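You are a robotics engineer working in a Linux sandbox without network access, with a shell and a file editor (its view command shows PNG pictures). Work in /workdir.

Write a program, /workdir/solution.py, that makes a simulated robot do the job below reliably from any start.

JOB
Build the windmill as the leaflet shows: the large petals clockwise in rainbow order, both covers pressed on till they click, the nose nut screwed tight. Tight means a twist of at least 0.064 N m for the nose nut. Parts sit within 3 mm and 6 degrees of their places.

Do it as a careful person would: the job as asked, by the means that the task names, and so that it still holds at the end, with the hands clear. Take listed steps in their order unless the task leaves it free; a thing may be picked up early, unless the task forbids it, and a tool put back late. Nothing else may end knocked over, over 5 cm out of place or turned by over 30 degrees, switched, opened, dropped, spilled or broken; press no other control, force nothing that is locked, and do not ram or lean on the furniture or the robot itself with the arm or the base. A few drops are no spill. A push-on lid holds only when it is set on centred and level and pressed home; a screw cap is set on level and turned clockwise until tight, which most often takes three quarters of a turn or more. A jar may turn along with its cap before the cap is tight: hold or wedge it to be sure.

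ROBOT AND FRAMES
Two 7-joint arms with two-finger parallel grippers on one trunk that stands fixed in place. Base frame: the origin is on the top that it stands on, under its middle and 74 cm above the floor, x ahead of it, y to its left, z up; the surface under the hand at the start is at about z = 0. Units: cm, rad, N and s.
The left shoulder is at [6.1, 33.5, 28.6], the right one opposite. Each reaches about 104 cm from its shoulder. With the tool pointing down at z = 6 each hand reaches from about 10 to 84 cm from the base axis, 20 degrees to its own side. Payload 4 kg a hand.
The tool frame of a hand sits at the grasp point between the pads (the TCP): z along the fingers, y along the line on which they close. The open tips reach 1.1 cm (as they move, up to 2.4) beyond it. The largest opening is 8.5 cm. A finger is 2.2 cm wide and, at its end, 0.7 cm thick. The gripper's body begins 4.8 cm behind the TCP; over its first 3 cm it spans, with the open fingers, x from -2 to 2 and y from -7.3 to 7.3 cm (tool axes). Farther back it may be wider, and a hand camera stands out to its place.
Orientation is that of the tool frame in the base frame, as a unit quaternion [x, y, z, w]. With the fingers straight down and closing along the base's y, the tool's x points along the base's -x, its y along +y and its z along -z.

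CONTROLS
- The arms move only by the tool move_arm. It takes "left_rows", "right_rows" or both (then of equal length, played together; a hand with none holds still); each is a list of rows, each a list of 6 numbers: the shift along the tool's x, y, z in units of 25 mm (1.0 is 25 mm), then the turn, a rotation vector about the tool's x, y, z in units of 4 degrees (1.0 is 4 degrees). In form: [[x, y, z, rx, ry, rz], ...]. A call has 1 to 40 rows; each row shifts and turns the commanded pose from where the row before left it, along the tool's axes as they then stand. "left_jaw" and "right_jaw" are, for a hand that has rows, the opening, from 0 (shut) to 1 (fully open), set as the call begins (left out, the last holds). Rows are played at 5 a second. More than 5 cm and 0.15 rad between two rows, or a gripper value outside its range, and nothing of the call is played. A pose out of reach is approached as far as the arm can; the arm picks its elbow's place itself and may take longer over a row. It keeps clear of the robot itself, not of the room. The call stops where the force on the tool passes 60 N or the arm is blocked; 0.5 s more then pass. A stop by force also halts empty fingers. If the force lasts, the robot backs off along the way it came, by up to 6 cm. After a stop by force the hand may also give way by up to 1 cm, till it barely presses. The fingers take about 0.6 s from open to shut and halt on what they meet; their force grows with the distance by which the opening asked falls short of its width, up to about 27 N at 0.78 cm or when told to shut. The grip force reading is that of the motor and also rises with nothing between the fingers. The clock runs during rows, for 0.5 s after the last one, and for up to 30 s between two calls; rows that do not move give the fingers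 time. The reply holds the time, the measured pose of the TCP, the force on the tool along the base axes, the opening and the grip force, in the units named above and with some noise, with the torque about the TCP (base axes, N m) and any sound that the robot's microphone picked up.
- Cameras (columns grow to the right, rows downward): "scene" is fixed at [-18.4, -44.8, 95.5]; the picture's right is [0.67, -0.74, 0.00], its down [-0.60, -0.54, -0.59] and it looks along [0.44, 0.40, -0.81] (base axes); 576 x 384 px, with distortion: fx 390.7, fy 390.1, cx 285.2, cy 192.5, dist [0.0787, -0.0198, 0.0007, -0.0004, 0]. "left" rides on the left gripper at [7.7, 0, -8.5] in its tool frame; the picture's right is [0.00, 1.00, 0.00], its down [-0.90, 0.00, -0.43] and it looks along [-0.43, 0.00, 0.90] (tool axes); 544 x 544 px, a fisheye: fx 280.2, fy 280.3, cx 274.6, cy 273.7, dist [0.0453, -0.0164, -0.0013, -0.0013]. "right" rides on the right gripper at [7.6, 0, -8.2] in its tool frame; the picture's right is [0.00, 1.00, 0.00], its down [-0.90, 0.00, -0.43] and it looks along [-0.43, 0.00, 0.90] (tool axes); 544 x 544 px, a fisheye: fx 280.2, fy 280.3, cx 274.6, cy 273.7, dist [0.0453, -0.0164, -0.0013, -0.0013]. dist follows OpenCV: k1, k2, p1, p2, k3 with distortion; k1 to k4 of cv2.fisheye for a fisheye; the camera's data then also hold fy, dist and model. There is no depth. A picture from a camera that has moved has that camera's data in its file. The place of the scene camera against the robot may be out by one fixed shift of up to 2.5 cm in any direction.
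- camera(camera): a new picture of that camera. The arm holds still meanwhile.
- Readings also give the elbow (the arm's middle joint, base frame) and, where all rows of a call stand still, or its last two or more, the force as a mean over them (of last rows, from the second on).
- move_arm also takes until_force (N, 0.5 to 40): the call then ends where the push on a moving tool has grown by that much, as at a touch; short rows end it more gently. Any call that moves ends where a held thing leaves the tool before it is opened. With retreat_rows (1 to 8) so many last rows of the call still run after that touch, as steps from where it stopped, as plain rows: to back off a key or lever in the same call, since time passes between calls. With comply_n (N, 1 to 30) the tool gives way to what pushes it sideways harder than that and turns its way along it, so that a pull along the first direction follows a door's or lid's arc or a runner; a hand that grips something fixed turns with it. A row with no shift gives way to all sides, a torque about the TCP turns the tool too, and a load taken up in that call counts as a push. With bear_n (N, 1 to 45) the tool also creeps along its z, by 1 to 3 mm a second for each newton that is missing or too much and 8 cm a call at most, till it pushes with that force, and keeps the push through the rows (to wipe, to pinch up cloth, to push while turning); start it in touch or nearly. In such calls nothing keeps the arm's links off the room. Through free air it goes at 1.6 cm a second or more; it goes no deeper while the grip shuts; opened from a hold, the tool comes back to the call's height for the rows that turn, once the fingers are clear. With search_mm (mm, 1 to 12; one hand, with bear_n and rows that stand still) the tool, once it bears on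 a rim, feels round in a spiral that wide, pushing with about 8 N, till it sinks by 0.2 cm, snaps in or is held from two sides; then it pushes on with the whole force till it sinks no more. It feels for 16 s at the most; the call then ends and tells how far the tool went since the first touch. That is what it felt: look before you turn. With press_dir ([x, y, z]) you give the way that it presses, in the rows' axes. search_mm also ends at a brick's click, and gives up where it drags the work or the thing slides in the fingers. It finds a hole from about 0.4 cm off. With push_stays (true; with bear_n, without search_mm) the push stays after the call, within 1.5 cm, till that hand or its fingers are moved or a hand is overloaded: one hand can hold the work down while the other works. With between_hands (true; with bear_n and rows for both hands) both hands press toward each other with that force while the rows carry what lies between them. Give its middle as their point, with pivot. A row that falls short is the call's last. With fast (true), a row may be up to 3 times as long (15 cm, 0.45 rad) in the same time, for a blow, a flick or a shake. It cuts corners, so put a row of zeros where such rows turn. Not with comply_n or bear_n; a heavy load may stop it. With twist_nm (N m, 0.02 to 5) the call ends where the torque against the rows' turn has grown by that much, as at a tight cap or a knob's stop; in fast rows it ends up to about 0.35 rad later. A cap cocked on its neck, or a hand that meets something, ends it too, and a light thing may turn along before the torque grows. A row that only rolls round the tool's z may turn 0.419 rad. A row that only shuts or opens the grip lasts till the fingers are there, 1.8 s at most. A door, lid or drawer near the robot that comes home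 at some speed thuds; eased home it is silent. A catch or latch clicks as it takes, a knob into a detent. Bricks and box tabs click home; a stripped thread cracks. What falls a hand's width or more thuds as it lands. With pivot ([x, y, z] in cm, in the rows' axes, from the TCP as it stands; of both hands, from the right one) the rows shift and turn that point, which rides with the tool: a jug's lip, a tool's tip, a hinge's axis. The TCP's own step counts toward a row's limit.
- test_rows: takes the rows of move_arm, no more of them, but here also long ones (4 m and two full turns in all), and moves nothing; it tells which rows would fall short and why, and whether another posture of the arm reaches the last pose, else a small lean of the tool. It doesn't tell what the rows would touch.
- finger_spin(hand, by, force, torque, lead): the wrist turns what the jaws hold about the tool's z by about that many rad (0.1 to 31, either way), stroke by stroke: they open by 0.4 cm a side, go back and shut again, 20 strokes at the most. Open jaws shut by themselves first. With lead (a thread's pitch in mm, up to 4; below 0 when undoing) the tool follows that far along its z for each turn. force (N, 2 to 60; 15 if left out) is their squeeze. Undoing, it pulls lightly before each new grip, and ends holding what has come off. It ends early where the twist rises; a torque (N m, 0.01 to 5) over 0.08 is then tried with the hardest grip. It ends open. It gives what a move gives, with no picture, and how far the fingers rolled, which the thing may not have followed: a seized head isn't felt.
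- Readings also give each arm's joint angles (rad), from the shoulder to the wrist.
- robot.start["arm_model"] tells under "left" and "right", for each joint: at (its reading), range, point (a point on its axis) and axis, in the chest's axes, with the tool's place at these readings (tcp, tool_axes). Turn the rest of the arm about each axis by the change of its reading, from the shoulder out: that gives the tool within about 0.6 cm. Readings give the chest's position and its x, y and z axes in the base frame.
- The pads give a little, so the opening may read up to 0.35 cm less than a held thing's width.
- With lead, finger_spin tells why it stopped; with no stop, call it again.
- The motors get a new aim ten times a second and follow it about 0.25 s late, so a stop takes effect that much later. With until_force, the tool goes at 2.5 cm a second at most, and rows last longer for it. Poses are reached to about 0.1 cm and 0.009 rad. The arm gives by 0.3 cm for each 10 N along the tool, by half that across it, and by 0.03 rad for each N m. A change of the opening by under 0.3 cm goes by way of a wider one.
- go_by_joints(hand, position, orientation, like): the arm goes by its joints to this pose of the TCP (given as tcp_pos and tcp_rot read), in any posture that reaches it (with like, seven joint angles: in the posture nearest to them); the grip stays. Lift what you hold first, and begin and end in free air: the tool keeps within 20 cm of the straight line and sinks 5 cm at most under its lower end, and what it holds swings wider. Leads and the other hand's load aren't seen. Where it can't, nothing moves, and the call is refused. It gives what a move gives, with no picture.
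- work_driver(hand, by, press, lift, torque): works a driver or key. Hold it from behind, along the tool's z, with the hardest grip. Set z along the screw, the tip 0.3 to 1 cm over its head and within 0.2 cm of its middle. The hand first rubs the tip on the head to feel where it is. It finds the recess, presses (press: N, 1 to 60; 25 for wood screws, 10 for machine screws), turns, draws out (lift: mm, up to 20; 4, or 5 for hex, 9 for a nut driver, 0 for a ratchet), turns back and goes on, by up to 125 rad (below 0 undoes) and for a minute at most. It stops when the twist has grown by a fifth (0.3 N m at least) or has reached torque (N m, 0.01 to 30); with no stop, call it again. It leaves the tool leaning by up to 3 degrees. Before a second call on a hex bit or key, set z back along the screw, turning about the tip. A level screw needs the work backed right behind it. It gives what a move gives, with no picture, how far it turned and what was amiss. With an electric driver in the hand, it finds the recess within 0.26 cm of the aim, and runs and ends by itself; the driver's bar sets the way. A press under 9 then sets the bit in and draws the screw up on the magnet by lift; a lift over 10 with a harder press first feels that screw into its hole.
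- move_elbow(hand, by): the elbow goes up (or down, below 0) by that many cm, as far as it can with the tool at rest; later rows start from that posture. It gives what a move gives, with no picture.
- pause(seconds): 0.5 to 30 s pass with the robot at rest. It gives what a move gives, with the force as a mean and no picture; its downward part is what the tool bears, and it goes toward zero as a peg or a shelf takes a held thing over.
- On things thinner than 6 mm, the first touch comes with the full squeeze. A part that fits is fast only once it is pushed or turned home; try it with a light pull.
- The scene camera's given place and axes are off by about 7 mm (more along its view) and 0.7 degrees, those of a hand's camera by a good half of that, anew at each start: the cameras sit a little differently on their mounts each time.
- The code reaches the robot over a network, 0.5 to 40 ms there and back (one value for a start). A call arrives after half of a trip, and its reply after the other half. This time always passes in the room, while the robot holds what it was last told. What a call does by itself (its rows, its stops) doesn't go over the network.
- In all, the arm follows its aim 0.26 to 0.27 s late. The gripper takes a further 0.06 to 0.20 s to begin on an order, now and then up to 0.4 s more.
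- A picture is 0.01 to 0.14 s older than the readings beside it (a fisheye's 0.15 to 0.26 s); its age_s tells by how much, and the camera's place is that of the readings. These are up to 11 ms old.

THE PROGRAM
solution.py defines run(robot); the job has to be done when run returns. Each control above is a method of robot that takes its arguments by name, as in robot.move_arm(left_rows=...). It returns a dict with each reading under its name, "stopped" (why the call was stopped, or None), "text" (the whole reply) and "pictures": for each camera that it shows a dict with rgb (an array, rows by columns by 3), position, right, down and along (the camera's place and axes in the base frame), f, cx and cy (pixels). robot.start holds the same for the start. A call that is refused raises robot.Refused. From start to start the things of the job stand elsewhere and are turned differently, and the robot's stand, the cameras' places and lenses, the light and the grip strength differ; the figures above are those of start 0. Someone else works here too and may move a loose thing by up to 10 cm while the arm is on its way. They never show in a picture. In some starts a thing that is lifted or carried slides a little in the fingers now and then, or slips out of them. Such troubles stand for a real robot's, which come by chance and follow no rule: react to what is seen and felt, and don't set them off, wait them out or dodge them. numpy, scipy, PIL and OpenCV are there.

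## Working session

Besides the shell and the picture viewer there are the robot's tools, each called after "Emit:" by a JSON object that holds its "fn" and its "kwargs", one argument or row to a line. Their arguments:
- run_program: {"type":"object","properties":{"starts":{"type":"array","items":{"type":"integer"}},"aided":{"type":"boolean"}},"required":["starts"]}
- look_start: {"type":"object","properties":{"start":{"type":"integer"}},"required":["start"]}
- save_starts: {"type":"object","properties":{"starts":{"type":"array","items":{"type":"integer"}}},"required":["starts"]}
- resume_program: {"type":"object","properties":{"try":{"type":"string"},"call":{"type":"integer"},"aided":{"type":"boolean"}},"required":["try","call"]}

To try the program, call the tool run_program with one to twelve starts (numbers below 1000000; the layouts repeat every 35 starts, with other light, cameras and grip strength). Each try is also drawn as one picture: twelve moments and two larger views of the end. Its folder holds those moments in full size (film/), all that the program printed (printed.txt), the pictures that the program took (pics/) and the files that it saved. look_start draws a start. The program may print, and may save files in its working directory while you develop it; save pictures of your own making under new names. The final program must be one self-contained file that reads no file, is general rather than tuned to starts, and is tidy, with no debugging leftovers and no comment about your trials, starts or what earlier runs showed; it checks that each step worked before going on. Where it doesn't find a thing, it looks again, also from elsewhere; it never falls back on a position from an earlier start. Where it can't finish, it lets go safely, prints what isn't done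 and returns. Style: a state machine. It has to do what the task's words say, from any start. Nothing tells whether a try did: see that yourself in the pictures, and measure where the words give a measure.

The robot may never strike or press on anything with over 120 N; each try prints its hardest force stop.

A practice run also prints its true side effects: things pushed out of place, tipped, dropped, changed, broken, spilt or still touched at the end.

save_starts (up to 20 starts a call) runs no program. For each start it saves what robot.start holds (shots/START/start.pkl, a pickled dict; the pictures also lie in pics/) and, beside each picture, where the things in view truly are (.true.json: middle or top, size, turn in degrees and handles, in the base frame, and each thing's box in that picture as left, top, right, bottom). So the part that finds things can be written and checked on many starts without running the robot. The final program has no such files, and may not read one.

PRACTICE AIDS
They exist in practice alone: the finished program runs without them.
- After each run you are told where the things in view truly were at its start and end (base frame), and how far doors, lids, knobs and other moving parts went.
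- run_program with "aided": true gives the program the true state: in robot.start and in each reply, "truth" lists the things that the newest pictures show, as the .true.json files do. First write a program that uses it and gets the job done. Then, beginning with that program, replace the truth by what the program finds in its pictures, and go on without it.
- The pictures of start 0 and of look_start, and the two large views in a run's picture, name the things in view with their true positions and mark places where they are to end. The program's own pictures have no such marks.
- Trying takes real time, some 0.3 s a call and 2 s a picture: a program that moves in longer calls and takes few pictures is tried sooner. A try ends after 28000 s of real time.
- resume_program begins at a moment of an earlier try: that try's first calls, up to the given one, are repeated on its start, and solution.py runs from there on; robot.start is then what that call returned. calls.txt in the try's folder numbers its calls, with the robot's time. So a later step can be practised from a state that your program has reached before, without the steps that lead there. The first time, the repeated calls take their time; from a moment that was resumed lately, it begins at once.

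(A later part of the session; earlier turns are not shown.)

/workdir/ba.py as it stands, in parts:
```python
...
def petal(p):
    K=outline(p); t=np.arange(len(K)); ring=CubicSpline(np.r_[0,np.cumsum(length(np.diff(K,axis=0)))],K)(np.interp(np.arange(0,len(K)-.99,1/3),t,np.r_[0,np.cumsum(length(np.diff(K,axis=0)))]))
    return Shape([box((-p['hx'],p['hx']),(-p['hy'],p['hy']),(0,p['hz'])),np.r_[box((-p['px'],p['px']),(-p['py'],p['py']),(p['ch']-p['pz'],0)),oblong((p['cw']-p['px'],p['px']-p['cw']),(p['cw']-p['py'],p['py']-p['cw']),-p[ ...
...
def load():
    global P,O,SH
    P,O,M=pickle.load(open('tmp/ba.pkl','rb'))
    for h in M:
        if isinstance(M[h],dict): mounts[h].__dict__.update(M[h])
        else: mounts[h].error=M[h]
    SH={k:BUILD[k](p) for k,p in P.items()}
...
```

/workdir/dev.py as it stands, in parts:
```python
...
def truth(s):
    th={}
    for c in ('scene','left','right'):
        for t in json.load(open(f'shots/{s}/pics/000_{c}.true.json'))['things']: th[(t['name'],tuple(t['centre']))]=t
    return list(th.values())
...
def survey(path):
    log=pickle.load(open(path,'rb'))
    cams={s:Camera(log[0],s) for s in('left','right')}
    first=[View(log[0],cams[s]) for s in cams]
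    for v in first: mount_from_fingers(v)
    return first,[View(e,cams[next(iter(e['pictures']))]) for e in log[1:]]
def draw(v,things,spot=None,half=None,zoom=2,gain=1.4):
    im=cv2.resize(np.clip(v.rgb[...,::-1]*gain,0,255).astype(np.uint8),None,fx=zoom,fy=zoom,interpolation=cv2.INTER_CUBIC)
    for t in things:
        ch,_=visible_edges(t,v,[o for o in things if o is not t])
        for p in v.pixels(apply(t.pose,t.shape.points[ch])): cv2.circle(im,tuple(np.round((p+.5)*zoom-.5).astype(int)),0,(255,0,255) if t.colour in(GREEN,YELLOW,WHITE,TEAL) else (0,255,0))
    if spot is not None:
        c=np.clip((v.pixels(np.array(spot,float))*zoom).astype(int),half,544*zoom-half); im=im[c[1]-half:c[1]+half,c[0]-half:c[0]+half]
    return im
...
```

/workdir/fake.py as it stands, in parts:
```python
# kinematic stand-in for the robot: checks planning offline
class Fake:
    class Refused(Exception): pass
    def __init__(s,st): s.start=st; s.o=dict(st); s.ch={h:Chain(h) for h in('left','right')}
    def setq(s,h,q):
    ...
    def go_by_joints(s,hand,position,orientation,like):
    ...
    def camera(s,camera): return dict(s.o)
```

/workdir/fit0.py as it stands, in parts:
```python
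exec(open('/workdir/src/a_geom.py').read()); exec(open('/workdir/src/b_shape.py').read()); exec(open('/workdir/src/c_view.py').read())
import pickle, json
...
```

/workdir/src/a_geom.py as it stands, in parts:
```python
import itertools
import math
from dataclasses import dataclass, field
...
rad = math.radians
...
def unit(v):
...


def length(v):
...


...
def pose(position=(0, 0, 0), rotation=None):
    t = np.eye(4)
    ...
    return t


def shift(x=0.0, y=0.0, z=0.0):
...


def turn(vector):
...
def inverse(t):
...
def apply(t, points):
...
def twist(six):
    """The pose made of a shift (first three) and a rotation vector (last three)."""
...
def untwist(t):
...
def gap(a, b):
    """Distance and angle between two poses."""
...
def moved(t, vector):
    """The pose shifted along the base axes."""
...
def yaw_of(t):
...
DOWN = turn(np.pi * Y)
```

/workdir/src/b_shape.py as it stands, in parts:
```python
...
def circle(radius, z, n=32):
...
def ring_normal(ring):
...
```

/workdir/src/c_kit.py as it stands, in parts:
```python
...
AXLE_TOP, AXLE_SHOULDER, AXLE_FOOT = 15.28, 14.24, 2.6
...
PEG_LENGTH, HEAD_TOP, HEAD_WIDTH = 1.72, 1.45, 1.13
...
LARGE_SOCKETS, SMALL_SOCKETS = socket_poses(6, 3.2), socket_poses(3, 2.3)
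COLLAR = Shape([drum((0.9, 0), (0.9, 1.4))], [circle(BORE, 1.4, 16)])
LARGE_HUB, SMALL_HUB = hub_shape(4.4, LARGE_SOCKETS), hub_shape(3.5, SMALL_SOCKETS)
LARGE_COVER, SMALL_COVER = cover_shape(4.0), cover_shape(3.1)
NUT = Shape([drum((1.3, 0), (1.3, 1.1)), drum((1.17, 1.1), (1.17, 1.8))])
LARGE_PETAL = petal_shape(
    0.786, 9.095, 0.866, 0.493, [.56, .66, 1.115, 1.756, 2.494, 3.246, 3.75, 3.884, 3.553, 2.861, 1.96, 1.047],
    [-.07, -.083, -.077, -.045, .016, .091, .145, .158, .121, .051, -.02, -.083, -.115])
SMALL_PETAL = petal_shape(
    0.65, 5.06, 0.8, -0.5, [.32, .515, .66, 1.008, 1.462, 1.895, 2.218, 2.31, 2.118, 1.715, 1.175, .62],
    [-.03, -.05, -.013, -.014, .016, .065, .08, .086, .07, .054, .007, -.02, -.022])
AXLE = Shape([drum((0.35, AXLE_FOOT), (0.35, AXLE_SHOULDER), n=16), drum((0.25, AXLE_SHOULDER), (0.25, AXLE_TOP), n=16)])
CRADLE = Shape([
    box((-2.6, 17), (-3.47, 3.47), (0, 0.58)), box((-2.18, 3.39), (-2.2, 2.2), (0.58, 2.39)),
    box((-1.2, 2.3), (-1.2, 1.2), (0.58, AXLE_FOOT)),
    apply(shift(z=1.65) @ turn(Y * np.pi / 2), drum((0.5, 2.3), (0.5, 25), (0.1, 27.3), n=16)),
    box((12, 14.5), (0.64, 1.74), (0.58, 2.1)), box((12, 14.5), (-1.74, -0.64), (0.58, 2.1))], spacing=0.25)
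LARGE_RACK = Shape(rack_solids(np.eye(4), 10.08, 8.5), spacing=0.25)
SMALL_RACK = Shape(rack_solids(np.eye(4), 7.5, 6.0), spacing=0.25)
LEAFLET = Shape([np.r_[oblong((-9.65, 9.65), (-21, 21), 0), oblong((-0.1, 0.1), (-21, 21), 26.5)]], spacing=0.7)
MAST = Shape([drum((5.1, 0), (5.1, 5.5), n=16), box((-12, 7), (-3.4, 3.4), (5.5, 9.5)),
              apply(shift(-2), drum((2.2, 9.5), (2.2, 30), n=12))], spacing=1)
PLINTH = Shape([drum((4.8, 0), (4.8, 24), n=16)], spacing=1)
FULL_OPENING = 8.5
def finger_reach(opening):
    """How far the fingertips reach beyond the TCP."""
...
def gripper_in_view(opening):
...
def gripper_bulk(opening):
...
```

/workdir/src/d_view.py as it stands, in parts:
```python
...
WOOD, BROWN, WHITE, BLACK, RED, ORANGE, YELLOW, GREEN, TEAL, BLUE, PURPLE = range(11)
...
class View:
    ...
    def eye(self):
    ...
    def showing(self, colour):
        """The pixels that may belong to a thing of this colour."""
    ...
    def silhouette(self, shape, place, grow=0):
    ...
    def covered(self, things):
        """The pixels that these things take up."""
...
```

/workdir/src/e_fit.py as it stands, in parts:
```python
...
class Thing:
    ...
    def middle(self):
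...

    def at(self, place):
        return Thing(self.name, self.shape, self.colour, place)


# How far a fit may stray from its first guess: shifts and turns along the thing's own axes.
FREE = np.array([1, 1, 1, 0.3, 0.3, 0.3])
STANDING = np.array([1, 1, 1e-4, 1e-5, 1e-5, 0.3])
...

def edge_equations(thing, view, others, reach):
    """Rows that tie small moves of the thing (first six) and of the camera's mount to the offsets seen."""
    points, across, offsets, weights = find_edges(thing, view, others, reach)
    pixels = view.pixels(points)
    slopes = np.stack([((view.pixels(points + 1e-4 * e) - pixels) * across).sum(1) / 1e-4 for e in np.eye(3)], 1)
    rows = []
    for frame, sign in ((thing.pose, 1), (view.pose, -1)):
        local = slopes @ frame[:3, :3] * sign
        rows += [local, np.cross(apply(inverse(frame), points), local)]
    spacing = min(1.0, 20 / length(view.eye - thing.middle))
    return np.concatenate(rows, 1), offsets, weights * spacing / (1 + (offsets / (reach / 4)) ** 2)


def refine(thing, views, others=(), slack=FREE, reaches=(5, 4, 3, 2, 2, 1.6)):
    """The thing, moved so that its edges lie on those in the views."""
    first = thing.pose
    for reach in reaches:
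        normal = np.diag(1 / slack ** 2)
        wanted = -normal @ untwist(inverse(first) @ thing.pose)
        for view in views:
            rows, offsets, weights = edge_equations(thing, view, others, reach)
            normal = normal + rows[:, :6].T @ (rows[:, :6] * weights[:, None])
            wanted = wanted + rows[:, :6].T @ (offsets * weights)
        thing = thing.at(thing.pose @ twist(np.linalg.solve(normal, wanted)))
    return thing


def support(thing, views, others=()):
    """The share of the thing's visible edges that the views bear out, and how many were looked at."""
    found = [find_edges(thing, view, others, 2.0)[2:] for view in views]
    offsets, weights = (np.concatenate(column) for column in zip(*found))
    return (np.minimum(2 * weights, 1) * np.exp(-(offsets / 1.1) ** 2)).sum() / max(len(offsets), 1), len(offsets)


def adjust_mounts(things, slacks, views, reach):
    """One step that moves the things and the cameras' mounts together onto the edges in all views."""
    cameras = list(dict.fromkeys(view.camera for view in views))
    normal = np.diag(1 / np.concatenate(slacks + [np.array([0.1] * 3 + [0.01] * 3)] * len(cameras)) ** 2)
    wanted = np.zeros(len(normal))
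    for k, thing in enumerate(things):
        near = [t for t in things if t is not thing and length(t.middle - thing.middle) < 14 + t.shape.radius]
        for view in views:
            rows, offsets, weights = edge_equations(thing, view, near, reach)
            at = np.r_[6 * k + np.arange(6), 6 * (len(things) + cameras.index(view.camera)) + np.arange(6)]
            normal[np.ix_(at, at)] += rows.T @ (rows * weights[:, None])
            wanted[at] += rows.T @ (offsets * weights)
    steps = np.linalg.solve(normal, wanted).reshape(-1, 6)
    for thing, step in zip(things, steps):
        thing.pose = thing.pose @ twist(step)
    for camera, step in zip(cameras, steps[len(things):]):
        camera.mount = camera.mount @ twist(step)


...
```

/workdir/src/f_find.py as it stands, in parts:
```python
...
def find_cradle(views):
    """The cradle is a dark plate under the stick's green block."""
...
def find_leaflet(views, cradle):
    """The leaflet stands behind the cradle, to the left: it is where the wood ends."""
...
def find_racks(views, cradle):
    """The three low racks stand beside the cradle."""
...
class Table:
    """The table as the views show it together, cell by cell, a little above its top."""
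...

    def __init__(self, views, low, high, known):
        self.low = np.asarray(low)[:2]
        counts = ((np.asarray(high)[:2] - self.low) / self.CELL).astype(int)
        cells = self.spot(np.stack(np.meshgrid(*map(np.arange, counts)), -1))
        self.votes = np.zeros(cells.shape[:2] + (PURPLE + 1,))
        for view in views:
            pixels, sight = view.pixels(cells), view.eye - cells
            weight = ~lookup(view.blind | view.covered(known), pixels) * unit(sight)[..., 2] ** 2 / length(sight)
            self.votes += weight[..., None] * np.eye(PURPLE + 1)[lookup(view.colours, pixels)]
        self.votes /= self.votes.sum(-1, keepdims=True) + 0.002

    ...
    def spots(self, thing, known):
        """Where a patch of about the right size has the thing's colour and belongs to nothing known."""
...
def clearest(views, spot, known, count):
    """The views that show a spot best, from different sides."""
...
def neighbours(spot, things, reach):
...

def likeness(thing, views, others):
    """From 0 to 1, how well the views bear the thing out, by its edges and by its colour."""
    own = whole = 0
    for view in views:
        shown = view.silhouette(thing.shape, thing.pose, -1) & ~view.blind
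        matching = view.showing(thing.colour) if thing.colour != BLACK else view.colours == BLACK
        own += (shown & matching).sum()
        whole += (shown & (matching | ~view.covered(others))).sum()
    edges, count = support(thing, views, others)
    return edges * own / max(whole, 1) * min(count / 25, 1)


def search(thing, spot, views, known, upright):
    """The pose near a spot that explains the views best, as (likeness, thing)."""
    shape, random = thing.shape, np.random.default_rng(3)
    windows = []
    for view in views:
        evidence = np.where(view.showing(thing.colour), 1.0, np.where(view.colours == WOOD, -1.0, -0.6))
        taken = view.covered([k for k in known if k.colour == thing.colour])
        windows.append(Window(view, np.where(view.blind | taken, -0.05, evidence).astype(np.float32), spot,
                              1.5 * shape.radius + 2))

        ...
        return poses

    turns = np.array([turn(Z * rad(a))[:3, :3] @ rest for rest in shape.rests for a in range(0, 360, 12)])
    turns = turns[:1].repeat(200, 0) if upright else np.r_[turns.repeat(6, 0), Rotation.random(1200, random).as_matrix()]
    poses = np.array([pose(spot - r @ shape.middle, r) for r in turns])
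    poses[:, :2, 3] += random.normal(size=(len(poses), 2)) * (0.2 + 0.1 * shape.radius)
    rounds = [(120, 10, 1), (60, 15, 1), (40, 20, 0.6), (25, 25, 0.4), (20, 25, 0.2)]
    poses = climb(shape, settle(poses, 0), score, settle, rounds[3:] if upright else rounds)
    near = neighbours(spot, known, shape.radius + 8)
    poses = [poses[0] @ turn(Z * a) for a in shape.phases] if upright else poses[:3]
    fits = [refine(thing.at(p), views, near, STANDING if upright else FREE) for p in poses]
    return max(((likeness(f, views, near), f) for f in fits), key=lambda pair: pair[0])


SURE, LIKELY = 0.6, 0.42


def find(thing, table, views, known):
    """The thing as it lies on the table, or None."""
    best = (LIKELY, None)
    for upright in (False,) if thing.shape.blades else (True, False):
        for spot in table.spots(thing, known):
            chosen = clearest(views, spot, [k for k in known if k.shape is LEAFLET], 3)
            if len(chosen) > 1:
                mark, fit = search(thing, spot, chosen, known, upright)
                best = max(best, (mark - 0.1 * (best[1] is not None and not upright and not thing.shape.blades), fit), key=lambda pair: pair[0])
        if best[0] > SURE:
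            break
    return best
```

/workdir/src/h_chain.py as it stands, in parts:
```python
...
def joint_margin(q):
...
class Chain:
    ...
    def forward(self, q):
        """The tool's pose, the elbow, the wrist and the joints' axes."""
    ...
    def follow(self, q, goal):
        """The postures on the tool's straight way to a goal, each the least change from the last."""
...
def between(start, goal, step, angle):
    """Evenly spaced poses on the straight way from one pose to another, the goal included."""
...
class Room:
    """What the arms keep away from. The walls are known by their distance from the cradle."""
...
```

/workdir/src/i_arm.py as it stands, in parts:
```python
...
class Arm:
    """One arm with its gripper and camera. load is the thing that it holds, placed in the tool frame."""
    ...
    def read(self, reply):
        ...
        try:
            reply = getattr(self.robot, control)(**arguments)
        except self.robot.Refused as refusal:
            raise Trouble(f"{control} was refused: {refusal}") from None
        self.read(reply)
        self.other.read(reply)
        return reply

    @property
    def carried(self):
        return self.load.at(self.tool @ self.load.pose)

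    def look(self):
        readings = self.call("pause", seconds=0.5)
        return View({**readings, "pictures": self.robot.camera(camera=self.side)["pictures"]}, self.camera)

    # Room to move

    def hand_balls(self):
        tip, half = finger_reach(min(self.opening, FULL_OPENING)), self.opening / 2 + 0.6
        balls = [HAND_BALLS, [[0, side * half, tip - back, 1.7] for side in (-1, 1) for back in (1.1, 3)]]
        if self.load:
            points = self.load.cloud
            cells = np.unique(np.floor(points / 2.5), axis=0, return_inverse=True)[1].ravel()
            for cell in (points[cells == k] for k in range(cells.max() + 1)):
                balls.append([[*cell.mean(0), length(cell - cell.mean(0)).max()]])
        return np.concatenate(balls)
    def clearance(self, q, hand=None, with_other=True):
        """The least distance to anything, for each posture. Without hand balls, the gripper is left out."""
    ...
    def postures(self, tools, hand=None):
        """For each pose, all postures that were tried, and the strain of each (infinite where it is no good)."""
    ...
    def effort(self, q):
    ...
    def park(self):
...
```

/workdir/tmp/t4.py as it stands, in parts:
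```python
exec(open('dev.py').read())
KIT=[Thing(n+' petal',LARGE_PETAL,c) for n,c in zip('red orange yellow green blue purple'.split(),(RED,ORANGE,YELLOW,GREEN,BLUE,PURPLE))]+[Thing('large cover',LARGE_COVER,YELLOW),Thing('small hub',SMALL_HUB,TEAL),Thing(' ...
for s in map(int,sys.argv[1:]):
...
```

View /workdir/tmp/m.png

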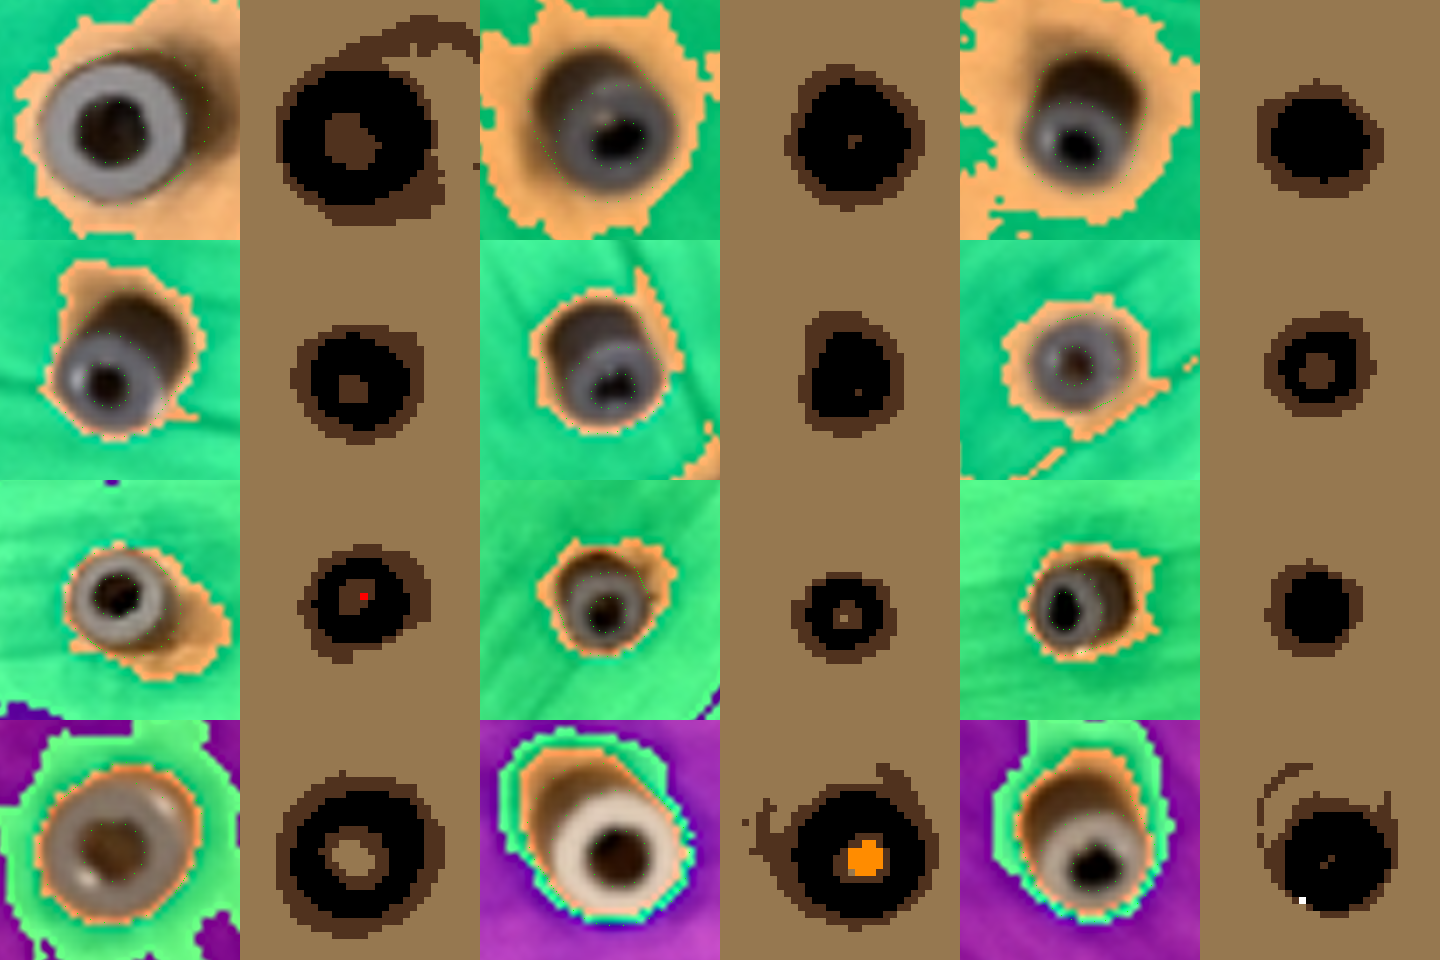

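```bash
cd /workdir && sed -i 's/v.rgb\[...,::-1\]\*gain/v.rgb[...,::-1]*float(gain)/' dev.py && python3 - <<'E'
p='src/e_fit.py'; s=open(p).read()
s=s.replace('''def edge_equations(thing, view, others, reach):
    """Rows that tie small moves of the thing (first six) and of the camera's mount to the offsets seen."""''','''def edge_equations(thing, view, others, reach, axes):
    """Rows that tie small moves of the thing along some axes, and of the camera's mount, to the offsets seen."""''')
s=s.replace("for frame, sign in ((thing.pose, 1), (view.pose, -1)):","for frame, sign in ((axes, 1), (view.pose, -1)):")
a=s.index("def refine("); b=s.index("def support(")
s=s[:a]+'''def refine(thing, views, others=(), slack=FREE, axes=None, reaches=(5, 4, 3, 2, 2, 1.6)):
    """The thing, moved so that its edges lie on those in the views. The slack is along its own axes or the given."""
    axes = thing.pose if axes is None else axes
    held, change = inverse(axes) @ thing.pose, np.eye(4)
    for reach in reaches:
        normal = np.diag(1 / slack ** 2)
        wanted = -normal @ untwist(change)
        for view in views:
            rows, offsets, weights = edge_equations(thing, view, others, reach, axes @ change)
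            normal = normal + rows[:, :6].T @ (rows[:, :6] * weights[:, None])
            wanted = wanted + rows[:, :6].T @ (offsets * weights)
        change = change @ twist(np.linalg.solve(normal, wanted))
        thing = thing.at(axes @ change @ held)
    return thing


'''+s[b:]
s=s.replace("edge_equations(thing, view, near, reach)\n","edge_equations(thing, view, near, reach, thing.pose)\n")
s=s.replace('''    def at(self, place):
        return Thing(self.name, self.shape, self.colour, place)
''','''    def at(self, place):
        return Thing(self.name, self.shape, self.colour, place)

    def distances(self, points):
        return self.shape.distances(apply(inverse(self.pose), points))
''')
open(p,'w').write(s)

p='src/f_find.py'; s=open(p).read()
a=s.index("def likeness("); b=s.index("def search(")
s=s[:a]+'''def fill(thing, views, others):
    """The share of the thing's outline that shows its colour, and how many pixels were looked at."""
    own = whole = 0
    for view in views:
        shown = view.silhouette(thing.shape, thing.pose, -1) & ~view.blind
        matching = view.showing(thing.colour)
        own += (shown & matching).sum()
        whole += (shown & (matching | ~view.covered(others))).sum()
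    return own / max(whole, 1), whole


def likeness(thing, views, others):
    """From 0 to 1, how well the views bear the thing out, by its edges and by its colour."""
    edges, count = support(thing, views, others)
    return edges * fill(thing, views, others)[0] * min(count / 25, 1)


def overlaps(thing, others):
    skin = apply(thing.pose, thing.shape.skin[0])
    return any((other.distances(skin) < 0.1).mean() > 0.3 for other in others)


'''+s[b:]
a=s.index("    near = neighbours(spot, known, shape.radius + 8)")
s=s[:a]+'''    near = neighbours(spot, known, shape.radius + 8)
    if fill(thing.at(poses[0]), views, near)[0] < 0.6:
        return []
    poses = [poses[0] @ turn(Z * a) for a in shape.phases] if upright else poses[:3]
    fits = [refine(thing.at(p), views, near, STANDING if upright else FREE) for p in poses]
    return [(likeness(fit, views, near), fit.pose) for fit in fits if not overlaps(fit, near)]


SURE, LIKELY = 0.55, 0.42


def find(thing, table, views, known):
    """The pose in which the thing lies on the table, or None. Round things are first tried upright."""
    found = []
    for upright in (False,) if thing.shape.blades else (True, False):
        handicap = 0.1 if found else 0.0
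        for spot in table.spots(thing, known):
            chosen = clearest(views, spot, table.screens, 3)
            if len(chosen) > 1:
                found += [(mark - handicap, place) for mark, place in search(thing, spot, chosen, known, upright)]
        found = sorted((pair for pair in found if pair[0] > LIKELY), key=lambda pair: -pair[0])
        if found and found[0][0] > SURE:
            break
    return found[0][1] if found else None
'''
s=s.replace('"""The pose near a spot that explains the views best, as (likeness, thing)."""','"""The poses near a spot that explain the views best, as (likeness, pose)."""')
s=s.replace('''    def __init__(self, views, low, high, known):
        self.low = np.asarray(low)[:2]
''','''    def __init__(self, views, low, high, screens):
        self.low, self.screens = np.asarray(low)[:2], screens
''').replace("view.blind | view.covered(known), pixels) * unit","view.blind | view.covered(screens), pixels) * unit")
open(p,'w').write(s)
E
cat > src/g_bench.py <<'E'


# ----------------------------------------------------------------------------------------------
# What is known of the work: which parts lie where, which are built in, and where the rest belong
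# ----------------------------------------------------------------------------------------------

RAINBOW = {"red": RED, "orange": ORANGE, "yellow": YELLOW, "green": GREEN, "blue": BLUE, "purple": PURPLE}
LEVELS = {COLLAR: AXLE_FOOT, LARGE_HUB: 4.0, LARGE_COVER: 7.5, SMALL_HUB: 9.0, SMALL_COVER: 12.5, NUT: 14.0}
HUBS = {LARGE_PETAL: LARGE_HUB, SMALL_PETAL: SMALL_HUB}
SOCKETS = {LARGE_HUB: LARGE_SOCKETS, SMALL_HUB: SMALL_SOCKETS}
SPINS = [turn(Z * rad(a)) for a in range(0, 360, 15)]
TABLE_LOW, TABLE_HIGH = np.array([-41, -61, 0]), np.array([41.5, 63, 0])


def kit():
    """The parts, in the leaflet's order."""
    return [Thing("collar", COLLAR, BLACK), Thing("large hub", LARGE_HUB, WHITE),
            *(Thing(f"{name} petal", LARGE_PETAL, colour) for name, colour in RAINBOW.items()),
            Thing("large cover", LARGE_COVER, YELLOW), Thing("small hub", SMALL_HUB, TEAL),
            *(Thing(f"small petal {k}", SMALL_PETAL, WHITE) for k in (1, 2, 3)),
            Thing("small cover", SMALL_COVER, BLUE), Thing("nose nut", NUT, RED)]


class Bench:
    """A part has no pose while it is lost or in a hand."""

    def __init__(self):
        self.parts, self.built = kit(), []
        self.sockets, self.last_seen = {}, {}
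        self.axle = self.leaflet = None
        self.stands = [Thing("mast", MAST, None, np.eye(4))]
        self.stands += [Thing("plinth", PLINTH, None, shift(6, y)) for y in (33, -33)]
        self.fixtures = []

    @property
    def foot(self):
        return self.axle.pose[:3, 3]

    @property
    def loose(self):
        return [p for p in self.parts if p not in self.built and p.pose is not None]

    def others(self, part=None):
        return self.stands + self.fixtures + [p for p in self.parts if p.pose is not None and p is not part]

    def near(self, part, reach=12):
        return neighbours(part.middle, self.others(part), part.shape.radius + reach)

    def hub_of(self, petal):
        return next(p for p in self.parts if p.shape is HUBS[petal.shape])

    def petals_of(self, hub):
        return [p for p in self.built if HUBS.get(p.shape) is hub.shape]

    def free_sockets(self, petal):
        """The sockets that a petal may go in. Clockwise from above, their numbers fall."""
        hub = self.hub_of(petal)
        taken = [self.sockets[p] for p in self.petals_of(hub)]
        if petal.shape is LARGE_PETAL and taken:
            order = list(RAINBOW.values())
            return [(taken[0] + order.index(self.petals_of(hub)[0].colour) - order.index(petal.colour)) % 6]
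        return [k for k in range(len(SOCKETS[hub.shape])) if k not in taken]

    def seats(self, part):
        """The poses in which a part may end."""
        if part.shape in HUBS:
            hub = self.hub_of(part)
            return [hub.pose @ SOCKETS[hub.shape][k] for k in self.free_sockets(part)]
        return [shift(*self.foot[:2], LEVELS[part.shape]) @ spin for spin in SPINS]

    def build_in(self, part, seat):
        if part.shape in HUBS:
            hub = self.hub_of(part)
            self.sockets[part] = int(np.argmin([gap(hub.pose @ s, seat)[0] for s in SOCKETS[hub.shape]]))
        part.pose = seat
        self.built.append(part)

    def lose(self, part, spot=None):
        self.last_seen[part] = part.middle if spot is None else spot
        part.pose = None

    def calibrate(self, cradle, views):
        """Places the fixed things, and with them the cameras on their mounts."""
        cradle = refine(cradle, views, slack=STANDING)
        self.axle, self.leaflet = Thing("axle", AXLE, None, cradle.pose), find_leaflet(views, cradle)
        self.fixtures = [cradle, self.axle, self.leaflet, *find_racks(views, cradle)]
        for reach in (5, 4, 3, 2, 1.6):
            adjust_mounts(self.fixtures, [STANDING] * len(self.fixtures), views, reach)

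    def find_parts(self, parts, views):
        """Looks for these parts all over the table: the coloured ones first, and big before small."""
        table = Table(views, self.foot + TABLE_LOW, self.foot + TABLE_HIGH, [self.leaflet] + self.stands + self.built)
        for part in sorted(parts, key=lambda p: (p.colour in (WHITE, BLACK), -p.shape.radius)):
            part.pose = find(part, table, views, self.others(part))

    def notice(self, view, screens):
        """Gives up the loose parts that the view does not show where they were."""
        for part in self.loose:
            if length(part.middle - view.eye) < 45:
                whole = view.silhouette(part.shape, part.pose, -1).sum()
                matching, shown = fill(part, [view], self.others(part) + screens)
                if shown > max(0.6 * whole, 40) and matching < 0.55:
                    self.lose(part)

    def follow_hub(self, hub, views, screens):
        """Finds how far a hub has turned on the axle, and its petals with it. Tells whether it was seen."""
        petals = self.petals_of(hub)
        others = self.near(hub) + screens
        slack = np.array([0.02, 0.02, 0.03, 0.002, 0.002, 0.3])
        fits = [refine(hub, views, others, slack)]
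        if likeness(fits[0], views, others) < SURE:
            half = np.pi / len(SOCKETS[hub.shape])
            fits += [refine(hub.at(hub.pose @ turn(Z * a)), views, others, slack) for a in np.arange(-half, half, rad(8))]
        marks = [likeness(fit, views, others) for fit in fits]
        if max(marks) < 0.3:
            return None
        seen = fits[int(np.argmax(marks))].pose
        change = hub.pose @ turn(Z * (yaw_of(seen) - yaw_of(hub.pose))) @ inverse(hub.pose)
        for thing in [hub] + petals:
            thing.pose = change @ thing.pose
        return seen
E
cat > src/j_plan.py <<'E'


# ----------------------------------------------------------------------------------------------
# Grips and plans
# ----------------------------------------------------------------------------------------------

PLAY = 1.0
PAD = 1.1


@dataclass(eq=False)
class Grip:
    """pose: the tool in the part's frame. fitting: the part can be built in with this grip."""

    pose: np.ndarray
    width: float
    cost: float
    fitting: bool

    @property
    def opening(self):
        return min(self.width + PLAY, FULL_OPENING)


def pinch(frame, width, lean, cost, fitting, inset=None):
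    """A grip across the frame's y, from its z, with the pads' lowest corners level with its origin.

    With a lean above zero the hand leans toward x, and its camera rides on top."""
    side = 1 if lean >= 0 else -1
    inset = max(PAD - 1.2 * abs(lean), 0.3) if inset is None else inset
    tool = frame @ shift(side * inset) @ turn(Y * lean) @ DOWN @ shift(side * PAD, 0, -finger_reach(width))
    return Grip(tool, width, cost, fitting)


def edge_pinches(outline, width, depth, cost):
    """Grips on a sheet, from all round its edge."""
    normal = ring_normal(outline)
    for before, point, after in list(zip(np.roll(outline, 2, 0), outline, np.roll(outline, -2, 0)))[::3]:
        out = unit(np.cross(after - before, normal))
        for side in (normal, -normal):
            yield pinch(pose(point - depth * out, np.array([np.cross(side, out), side, out]).T), width, 0, cost, False)


@lru_cache(maxsize=None)
def grips(shape):
    if shape.blades:
        found = []
        for side, lean in itertools.product((1, -1), np.radians([0, 12, 24, 36, 50, -12, -24, -36, -50])):
            inset = (max(1.05 - 1.2 * abs(lean), 0.35) if lean * side >= 0 else 1.25) - 0.0
            if lean == 0:
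                inset = PAD - side * (0.15 if shape is LARGE_PETAL else 0.05)
            frame = shift(z=0.35) @ turn(Z * (side < 0) * np.pi)
            found.append(pinch(frame, HEAD_WIDTH, lean, 2.5 * abs(lean), True, inset))
        return found + list(edge_pinches(shape.blades[0], 0.2, 2.0, 0.5))
    width, floor = {COLLAR: (1.8, 0.17), NUT: (2.6, 0.2), LARGE_HUB: (2.2, 2.15), SMALL_HUB: (2.2, 2.15),
                    LARGE_COVER: (2.36, 0.47), SMALL_COVER: (2.36, 0.47)}[shape]
    found = [pinch(shift(z=floor), width, lean, 1.5 * abs(lean) + (lean < 0), shape is not NUT or lean == 0)
             for lean in np.radians([0, 12, 24, 33, 42, 52, 62, -35, -48, -60])]
    radius, height = shape.corners[:, 0].max(), shape.corners[:, 2].max()
    if 2 * radius < FULL_OPENING - 0.3:
        underside = shift(z=min(height - 0.2, 1.0)) @ turn(X * np.pi)
        found += [pinch(underside, 2 * radius, lean, 1 + abs(lean), False) for lean in np.radians([0, 30, 60])]
    if radius > 2:
        found += list(edge_pinches(circle(radius, 0.15), 0.3, 1.4, 2))[:2]
    return found


def hand_gap(tool, opening, points):
    """How near the gripper comes to the points, up to 1 cm."""
    local = apply(inverse(tool), points)
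    local = local[(np.abs(local - [2, 0, -11]) < [8.5, 9, 14.5]).all(1)]
    return gripper_bulk(opening).distances(local).min(initial=1.0)


def off_table(tool, opening):
    corners = gripper_bulk(opening).corners
    return (apply(tool, corners)[:, 2] > np.where(corners[:, 2] > -1, 0.08, 0.6)).all()


def crowding(way, opening, things):
    """How tight the gripper's way is among the things; infinite where it would touch one."""
    tools = [way[0]] + [t for a, b in zip(way, way[1:]) for t in between(a, b, 1.5, 0.1)]
    total = 0.0
    for thing in neighbours(way[0][:3, 3], things, 20):
        cloud = thing.cloud
        for tool in tools:
            least = hand_gap(tool, opening, cloud) if tool is tools[0] else min(least, hand_gap(tool, opening, cloud))
            if least < 0.08:
                return np.inf
        total += 3 * max(0.8 - least, 0)
    return total


def suits(part, tool, grip):
    """Whether the fingers come in past the part and close on nothing but the faces meant."""
    cloud = part.cloud
    return (hand_gap(tool, grip.width + 0.2, cloud) > 0.03
            and all(hand_gap(tool @ shift(z=-back), grip.opening, cloud) > 0.08 for back in (0, 1, 2)))


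@dataclass(eq=False)
class Reach:
    """A straight way in from free air. way runs from the target outward; q is the posture at its outer end."""

    cost: float
    choice: int = -1
    way: list = None
    q: np.ndarray = None


def way_out(arm, q, first):
    """The way from a posture, first along a vector and then up into free air, and the posture there."""
    hand = arm.hand_balls()
    way, trail = [arm.chain.forward(q)[0]], [q]
    for step in [first] + [3 * Z] * 6:
        way.append(moved(way[-1], step))
        trail = arm.chain.follow(trail[-1], way[-1])
        if joint_margin(trail).min() < 0.05 or arm.clearance(trail).min() < -0.5:
            break
        if arm.clearance(trail[-1], hand) > 0.5:
            return way, trail[-1]
    return None, None


def best_reach(arm, tools, costs, first_step, hindrance, limit=np.inf):
    """The cheapest of these tool poses that the arm can get to. hindrance(k, way) adds to a pose's cost."""
    best = Reach(limit)
    if not len(tools):
        return best
    q, strain = arm.postures(tools)
    total = strain + 0.3 * arm.effort(q) + np.asarray(costs)[:, None]
    for k in np.argsort(total.min(1)):
        if total[k].min() >= best.cost:
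            break
        hindered = hindrance(k, [tools[k], moved(tools[k], first_step(k))])
        for j in np.argsort(total[k])[:5]:
            if total[k, j] + hindered >= best.cost:
                break
            way, outer = way_out(arm, q[k, j], first_step(k))
            if way:
                best = Reach(total[k, j] + hindered, k, way, outer)
    return best


def backward(tool, distance):
    return -distance * tool[:3, 2]


def plan_pick(arm, part, grip, things, limit=np.inf):
    """The best way for an arm to take this grip on a part."""
    tools = [part.pose @ spin @ grip.pose for spin in (SPINS[:1] if part.shape.blades else SPINS)]
    tools = [t for t in tools if off_table(t, grip.opening) and off_table(t, grip.width)]
    lifted = np.concatenate([part.cloud[::4] + k * Z for k in np.arange(1, 9, 0.7)])
    above = [t for t in things if t.name == "rotor" or t.shape in HUBS and t.pose[2, 3] > 5]
    if not tools or any(t.distances(lifted).min() < 0.15 for t in above):
        return Reach(limit)

    def hindrance(k, way):
        if not suits(part, tools[k], grip):
            return np.inf
        return crowding([moved(way[0], 7 * Z)] + way, grip.opening, things)

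    return best_reach(arm.supposing(opening=grip.opening), tools, [grip.cost + 0.8 * (1 + t[2, 2]) for t in tools],
                      lambda k: backward(tools[k], 8), hindrance, limit)


def plan_fit(arm, load, width, seats, things):
    """The best way to bring a load straight down into one of the seats, and the empty hand back out."""
    tools = [seat @ inverse(load.pose) for seat in seats]

    def hindrance(k, way):
        if not off_table(tools[k], width + PLAY):
            return np.inf
        way_back = [tools[k], moved(tools[k], backward(tools[k], 8))]
        return crowding(way, width, things) + crowding(way_back, width + RELEASE, things)

    rise = max(AXLE_TOP + 3 - seats[0][2, 3], 5) if load.shape in LEVELS else 6
    return best_reach(arm.supposing(opening=width, load=load), tools, np.zeros(len(tools)), lambda k: rise * Z, hindrance)


RELEASE = 0.7
E
python3 - <<'E'
p='/workdir/src/i_arm.py'; s=open(p).read()
s=s.replace('''    def look(self):''','''    @property
    def gripper(self):
        return Thing("gripper", gripper_in_view(self.opening), None, self.tool)

    def supposing(self, **changes):
        """A stand-in for planning, with some of the arm's state changed."""
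        stand_in = copy.copy(self)
        vars(stand_in).update(changes)
        return stand_in

    def look(self):''')
open(p,'w').write(s)
p='/workdir/src/a_geom.py'; s=open(p).read()
s=s.replace("import itertools\n","import copy\nimport itertools\n",1)
open(p,'w').write(s)
E
cat >> dev.py <<'E'
def world(path,cache=True):
    "bench+arms from a survey log"
    pk=path.replace('.pkl','_w.pkl'); st=pickle.load(open(path,'rb'))[0]
    exec(open('/workdir/fake.py').read(),globals())
    R=Fake(st); room=Room(); L,Rt=Arm(R,'left',room),Arm(R,'right',room); L.other,Rt.other=Rt,L
    b=Bench()
    if cache and os.path.exists(pk):
        fx,ps,m=pickle.load(open(pk,'rb'))
        b.fixtures=[Thing(n,sh,c,p) for (n,sh,c),p in zip([('cradle',CRADLE,None),('axle',AXLE,None),('leaflet',LEAFLET,None),('rack',LARGE_RACK,BROWN),('rack',LARGE_RACK,BROWN),('rack',SMALL_RACK,BROWN)],fx)]
        b.axle,b.leaflet=b.fixtures[1:3]
        for p,q in zip(b.parts,ps): p.pose=q
    else:
        first,views=survey(path); b.calibrate(find_cradle(first),first+views); b.find_parts(b.parts,first+views); m=[v.camera.mount for v in first]
        pickle.dump(([f.pose for f in b.fixtures],[p.pose for p in b.parts],m),open(pk,'wb'))
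    L.camera.mount,Rt.camera.mount=m; room.axle=b.foot; room.leaflet=b.leaflet.pose
    return b,L,Rt,room
E
cat > tmp/t6.py <<'E'
exec(open('dev.py').read())
for s in map(int,sys.argv[1:]):
    t0=time.time(); b,L,Rt,room=world(f'runs/008_start{s}/log.pkl'); tr=truth(s)
    print(s,'%.1f'%(time.time()-t0),[(p.name,None if p.pose is None else round(min(length(np.array(t['centre'])-p.middle) for t in tr),1)) for p in b.parts if p.pose is None or min(length(np.array(t['centre'])-p.middle) for t in tr)>.25])
    for a in (L,Rt): a.park()
    for part in b.parts:
        t0=time.time(); res=[]
        for a in (L,Rt):
            for gi,g in enumerate(grips(part.shape)):
                r=plan_pick(a,part,g,b.others(part))
                if r.way:
                    f=plan_fit(a,part.at(inverse(g.pose)),g.width,b.seats(part),b.others(part)).cost if g.fitting else np.inf
                    res.append((round(r.cost+min(f,20),1),a.side[0],gi,round(r.cost,1),round(f,1)))
        print('  ',part.name,'r=%.0f'%length(part.middle[:2]-b.foot[:2]),len(res),sorted(res)[:3],'%.1fs'%(time.time()-t0))
        b.build_in(part,b.seats(part)[0]); room.rotor_top=max(p.cloud[:,2].max() for p in b.built)*(len(b.built)>2)
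E
python3 tmp/t6.py 0 2>&1 | sed 's/np.float64//g;s/array//g'
```

```text
0 16.2 []
   collar r=10 18 [((6.0), 'l', 2, (0.9), (5.0)), ((6.0), 'l', 3, (1.2), (4.7)), ((6.1), 'r', 3, (1.4), (4.8))] 14.7s
   large hub r=39 18 [((1.3), 'r', 2, (1.0), (0.3)), ((1.6), 'r', 3, (1.3), (0.3)), ((1.9), 'r', 4, (1.6), (0.3))] 5.8s
   red petal r=13 15 [((4.8), 'l', 9, (0.6), (4.1)), ((4.8), 'r', 0, (0.5), (4.3)), ((4.8), 'r', 1, (1.7), (3.1))] 2.6s
   orange petal r=28 10 [((10.1), 'r', 3, (4.4), (5.7)), ((10.7), 'r', 16, (4.7), (6.0)), ((22.3), 'r', 7, (2.3), inf)] 0.8s
   yellow petal r=25 20 [((8.6), 'l', 9, (1.5), (7.0)), ((8.6), 'r', 0, (1.4), (7.1)), ((8.6), 'r', 1, (2.1), (6.5))] 1.6s
   green petal r=32 20 [((6.9), 'l', 14, (1.0), (5.9)), ((7.3), 'r', 1, (1.1), (6.3)), ((7.4), 'r', 14, (1.5), (5.9))] 1.4s
   blue petal r=15 0 [] 0.2s
   purple petal r=18 0 [] 0.4s
   large cover r=51 16 [((5.6), 'r', 4, (1.6), (4.0)), ((5.7), 'l', 2, (1.6), (4.2)), ((5.8), 'r', 3, (1.4), (4.4))] 17.3s
   small hub r=42 16 [((1.3), 'l', 2, (1.0), (0.3)), ((1.6), 'l', 3, (1.3), (0.3)), ((1.9), 'l', 4, (1.6), (0.3))] 6.9s
   small petal 1 r=13 0 [] 0.1s
   small petal 2 r=24 7 [((20.9), 'r', 34, (0.9), inf), ((21.0), 'r', 36, (1.0), inf), ((21.1), 'r', 38, (1.1), inf)] 0.5s
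   small petal 3 r=38 12 [((21.0), 'r', 32, (1.0), inf), ((21.1), 'l', 37, (1.1), inf), ((21.2), 'r', 30, (1.2), inf)] 0.6s
   small cover r=34 16 [((2.7), 'l', 1, (0.6), (2.1)), ((3.0), 'l', 2, (1.0), (2.1)), ((3.1), 'r', 2, (1.1), (2.1))] 14.7s
   nose nut r=30 16 [((3.2), 'r', 0, (0.3), (3.0)), ((20.6), 'r', 1, (0.6), inf), ((20.9), 'r', 2, (0.9), inf)] 1.6s
```

```bash
cd /workdir && df -h . | tail -1; du -sh runs; ls runs/008_start0/pics | head -30; cat runs/008_start0/pics/$(ls runs/008_start0/pics | grep json | tail -1); echo; head -c 1500 runs/008_start0/calls.txt; python3 -c "
import pickle;l=pickle.load(open('runs/008_start0/log.pkl','rb'));print({k:v for k,v in l[1].items() if k!='pictures'})"
```

```text
/dev/vda        252G  1.8G   80G   3% /
304M	runs
000_left.json
000_left.png
000_right.json
000_right.png
000_scene.json
000_scene.png
008_left.json
008_left.png
012_left.json
012_left.png
015_left.json
015_left.png
019_left.json
019_left.png
023_left.json
023_left.png
032_right.json
032_right.png
036_right.json
036_right.png
039_right.json
039_right.png
043_right.json
043_right.png
047_right.json
047_right.png
{"position": [29.78, 6.35, 24.7], "right": [0.8913, 0.4534, 0.0009], "down": [0.3177, -0.6259, 0.7123], "along": [0.3235, -0.6346, -0.7019], "f": 280.2, "cx": 274.6, "cy": 273.7, "fy": 280.3, "dist": [0.0453, -0.0164, -0.0013, -0.0013], "model": "fisheye", "age_s": 0.221}
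1 5.7 s go_by_joints
2 13.3 s go_by_joints
3 20.9 s go_by_joints
4 21.9 s pause
5 21.9 s camera
6 25.2 s go_by_joints
7 26.2 s pause
8 26.2 s camera
9 29.6 s go_by_joints
10 30.6 s pause
11 30.6 s camera
12 33.2 s go_by_joints
13 34.2 s pause
14 34.2 s camera
15 40.4 s go_by_joints
16 41.4 s pause
17 41.4 s camera
18 43.6 s go_by_joints
19 45.6 s go_by_joints
20 53.4 s go_by_joints
21 60.9 s go_by_joints
22 61.9 s pause
23 62.0 s camera
24 65.0 s go_by_joints
25 66.0 s pause
26 66.0 s camera
27 69.1 s go_by_joints
28 70.2 s pause
29 70.2 s camera
30 72.6 s go_by_joints
31 73.6 s pause
32 73.6 s camera
33 79.6 s go_by_joints
34 80.6 s pause
35 80.6 s camera
{'stopped': None, 'text': 't: 21.9\nleft_tcp_pos: [45.87, 29.39, 29.75]\nleft_tcp_rot: [0.501, 0.861, 0.042, -0.074]\nleft_contact_force: [-0.4, -0.3, -0.2]\nleft_mean force: [0.02, 0.04, 0.06]\nleft_torque: [0.02, -0.02, 0.01]\nleft_gripper_width: 8.54\nleft_grasp_force: 0.2\nleft_joint angles: [0.211, 0.312, 0.033, 1.527, 0.122, 1.415, -2.292]\nleft_elbow: [18.72, 30.68, 68.53]\nright_tcp_pos: [43.07, -32.87, 82.79]\nright_tcp_rot: [0.287, 0.762, 0.204, 0.543]\nright_contact_force: [-0.2, -0.4, 0.1]\nright_mean force: [0.24, -0.21, -0.22]\nright_torque: [0.0, 0.01, 0.01]\nright_gripper_width: 8.51\nright_grasp_force: 0.1\nright_joint angles: [-0.021, -0.298, -0.007, 0.997, -0.016, 1.206, 2.431]\nright_elbow: [-6.28, -32.97, 68.79]\nchest position: [-0.02, -0.01, 28.57]\nchest axes: [[1.0, 0.0, 0.0], [0.0, 1.0, 0.0], [0.0, 0.0, 1.0]]', 't': 21.9, 'left_tcp_pos': [45.87, 29.39, 29.75], 'left_tcp_rot': [0.501, 0.861, 0.042, -0.074], 'left_contact_force': [-0.4, -0.3, -0.2], 'left_mean force': [0.02, 0.04, 0.06], 'left_torque': [0.02, -0.02, 0.01], 'left_gripper_width': 8.54, 'left_grasp_force': 0.2, 'left_joint angles':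 [0.211, 0.312, 0.033, 1.527, 0.122, 1.415, -2.292], 'left_elbow': [18.72, 30.68, 68.53], 'right_tcp_pos': [43.07, -32.87, 82.79], 'right_tcp_rot': [0.287, 0.762, 0.204, 0.543], 'right_contact_force': [-0.2, -0.4, 0.1], 'right_mean force': [0.24, -0.21, -0.22], 'right_torque': [0.0, 0.01, 0.01], 'right_gripper_width': 8.51, 'right_grasp_force': 0.1, 'right_joint angles': [-0.021, -0.298, -0.007, 0.997, -0.016, 1.206, 2.431], 'right_elbow': [-6.28, -32.97, 68.79], 'chest position': [-0.02, -0.01, 28.57], 'chest axes': [[1.0, 0.0, 0.0], [0.0, 1.0, 0.0], [0.0, 0.0, 1.0]]}
```

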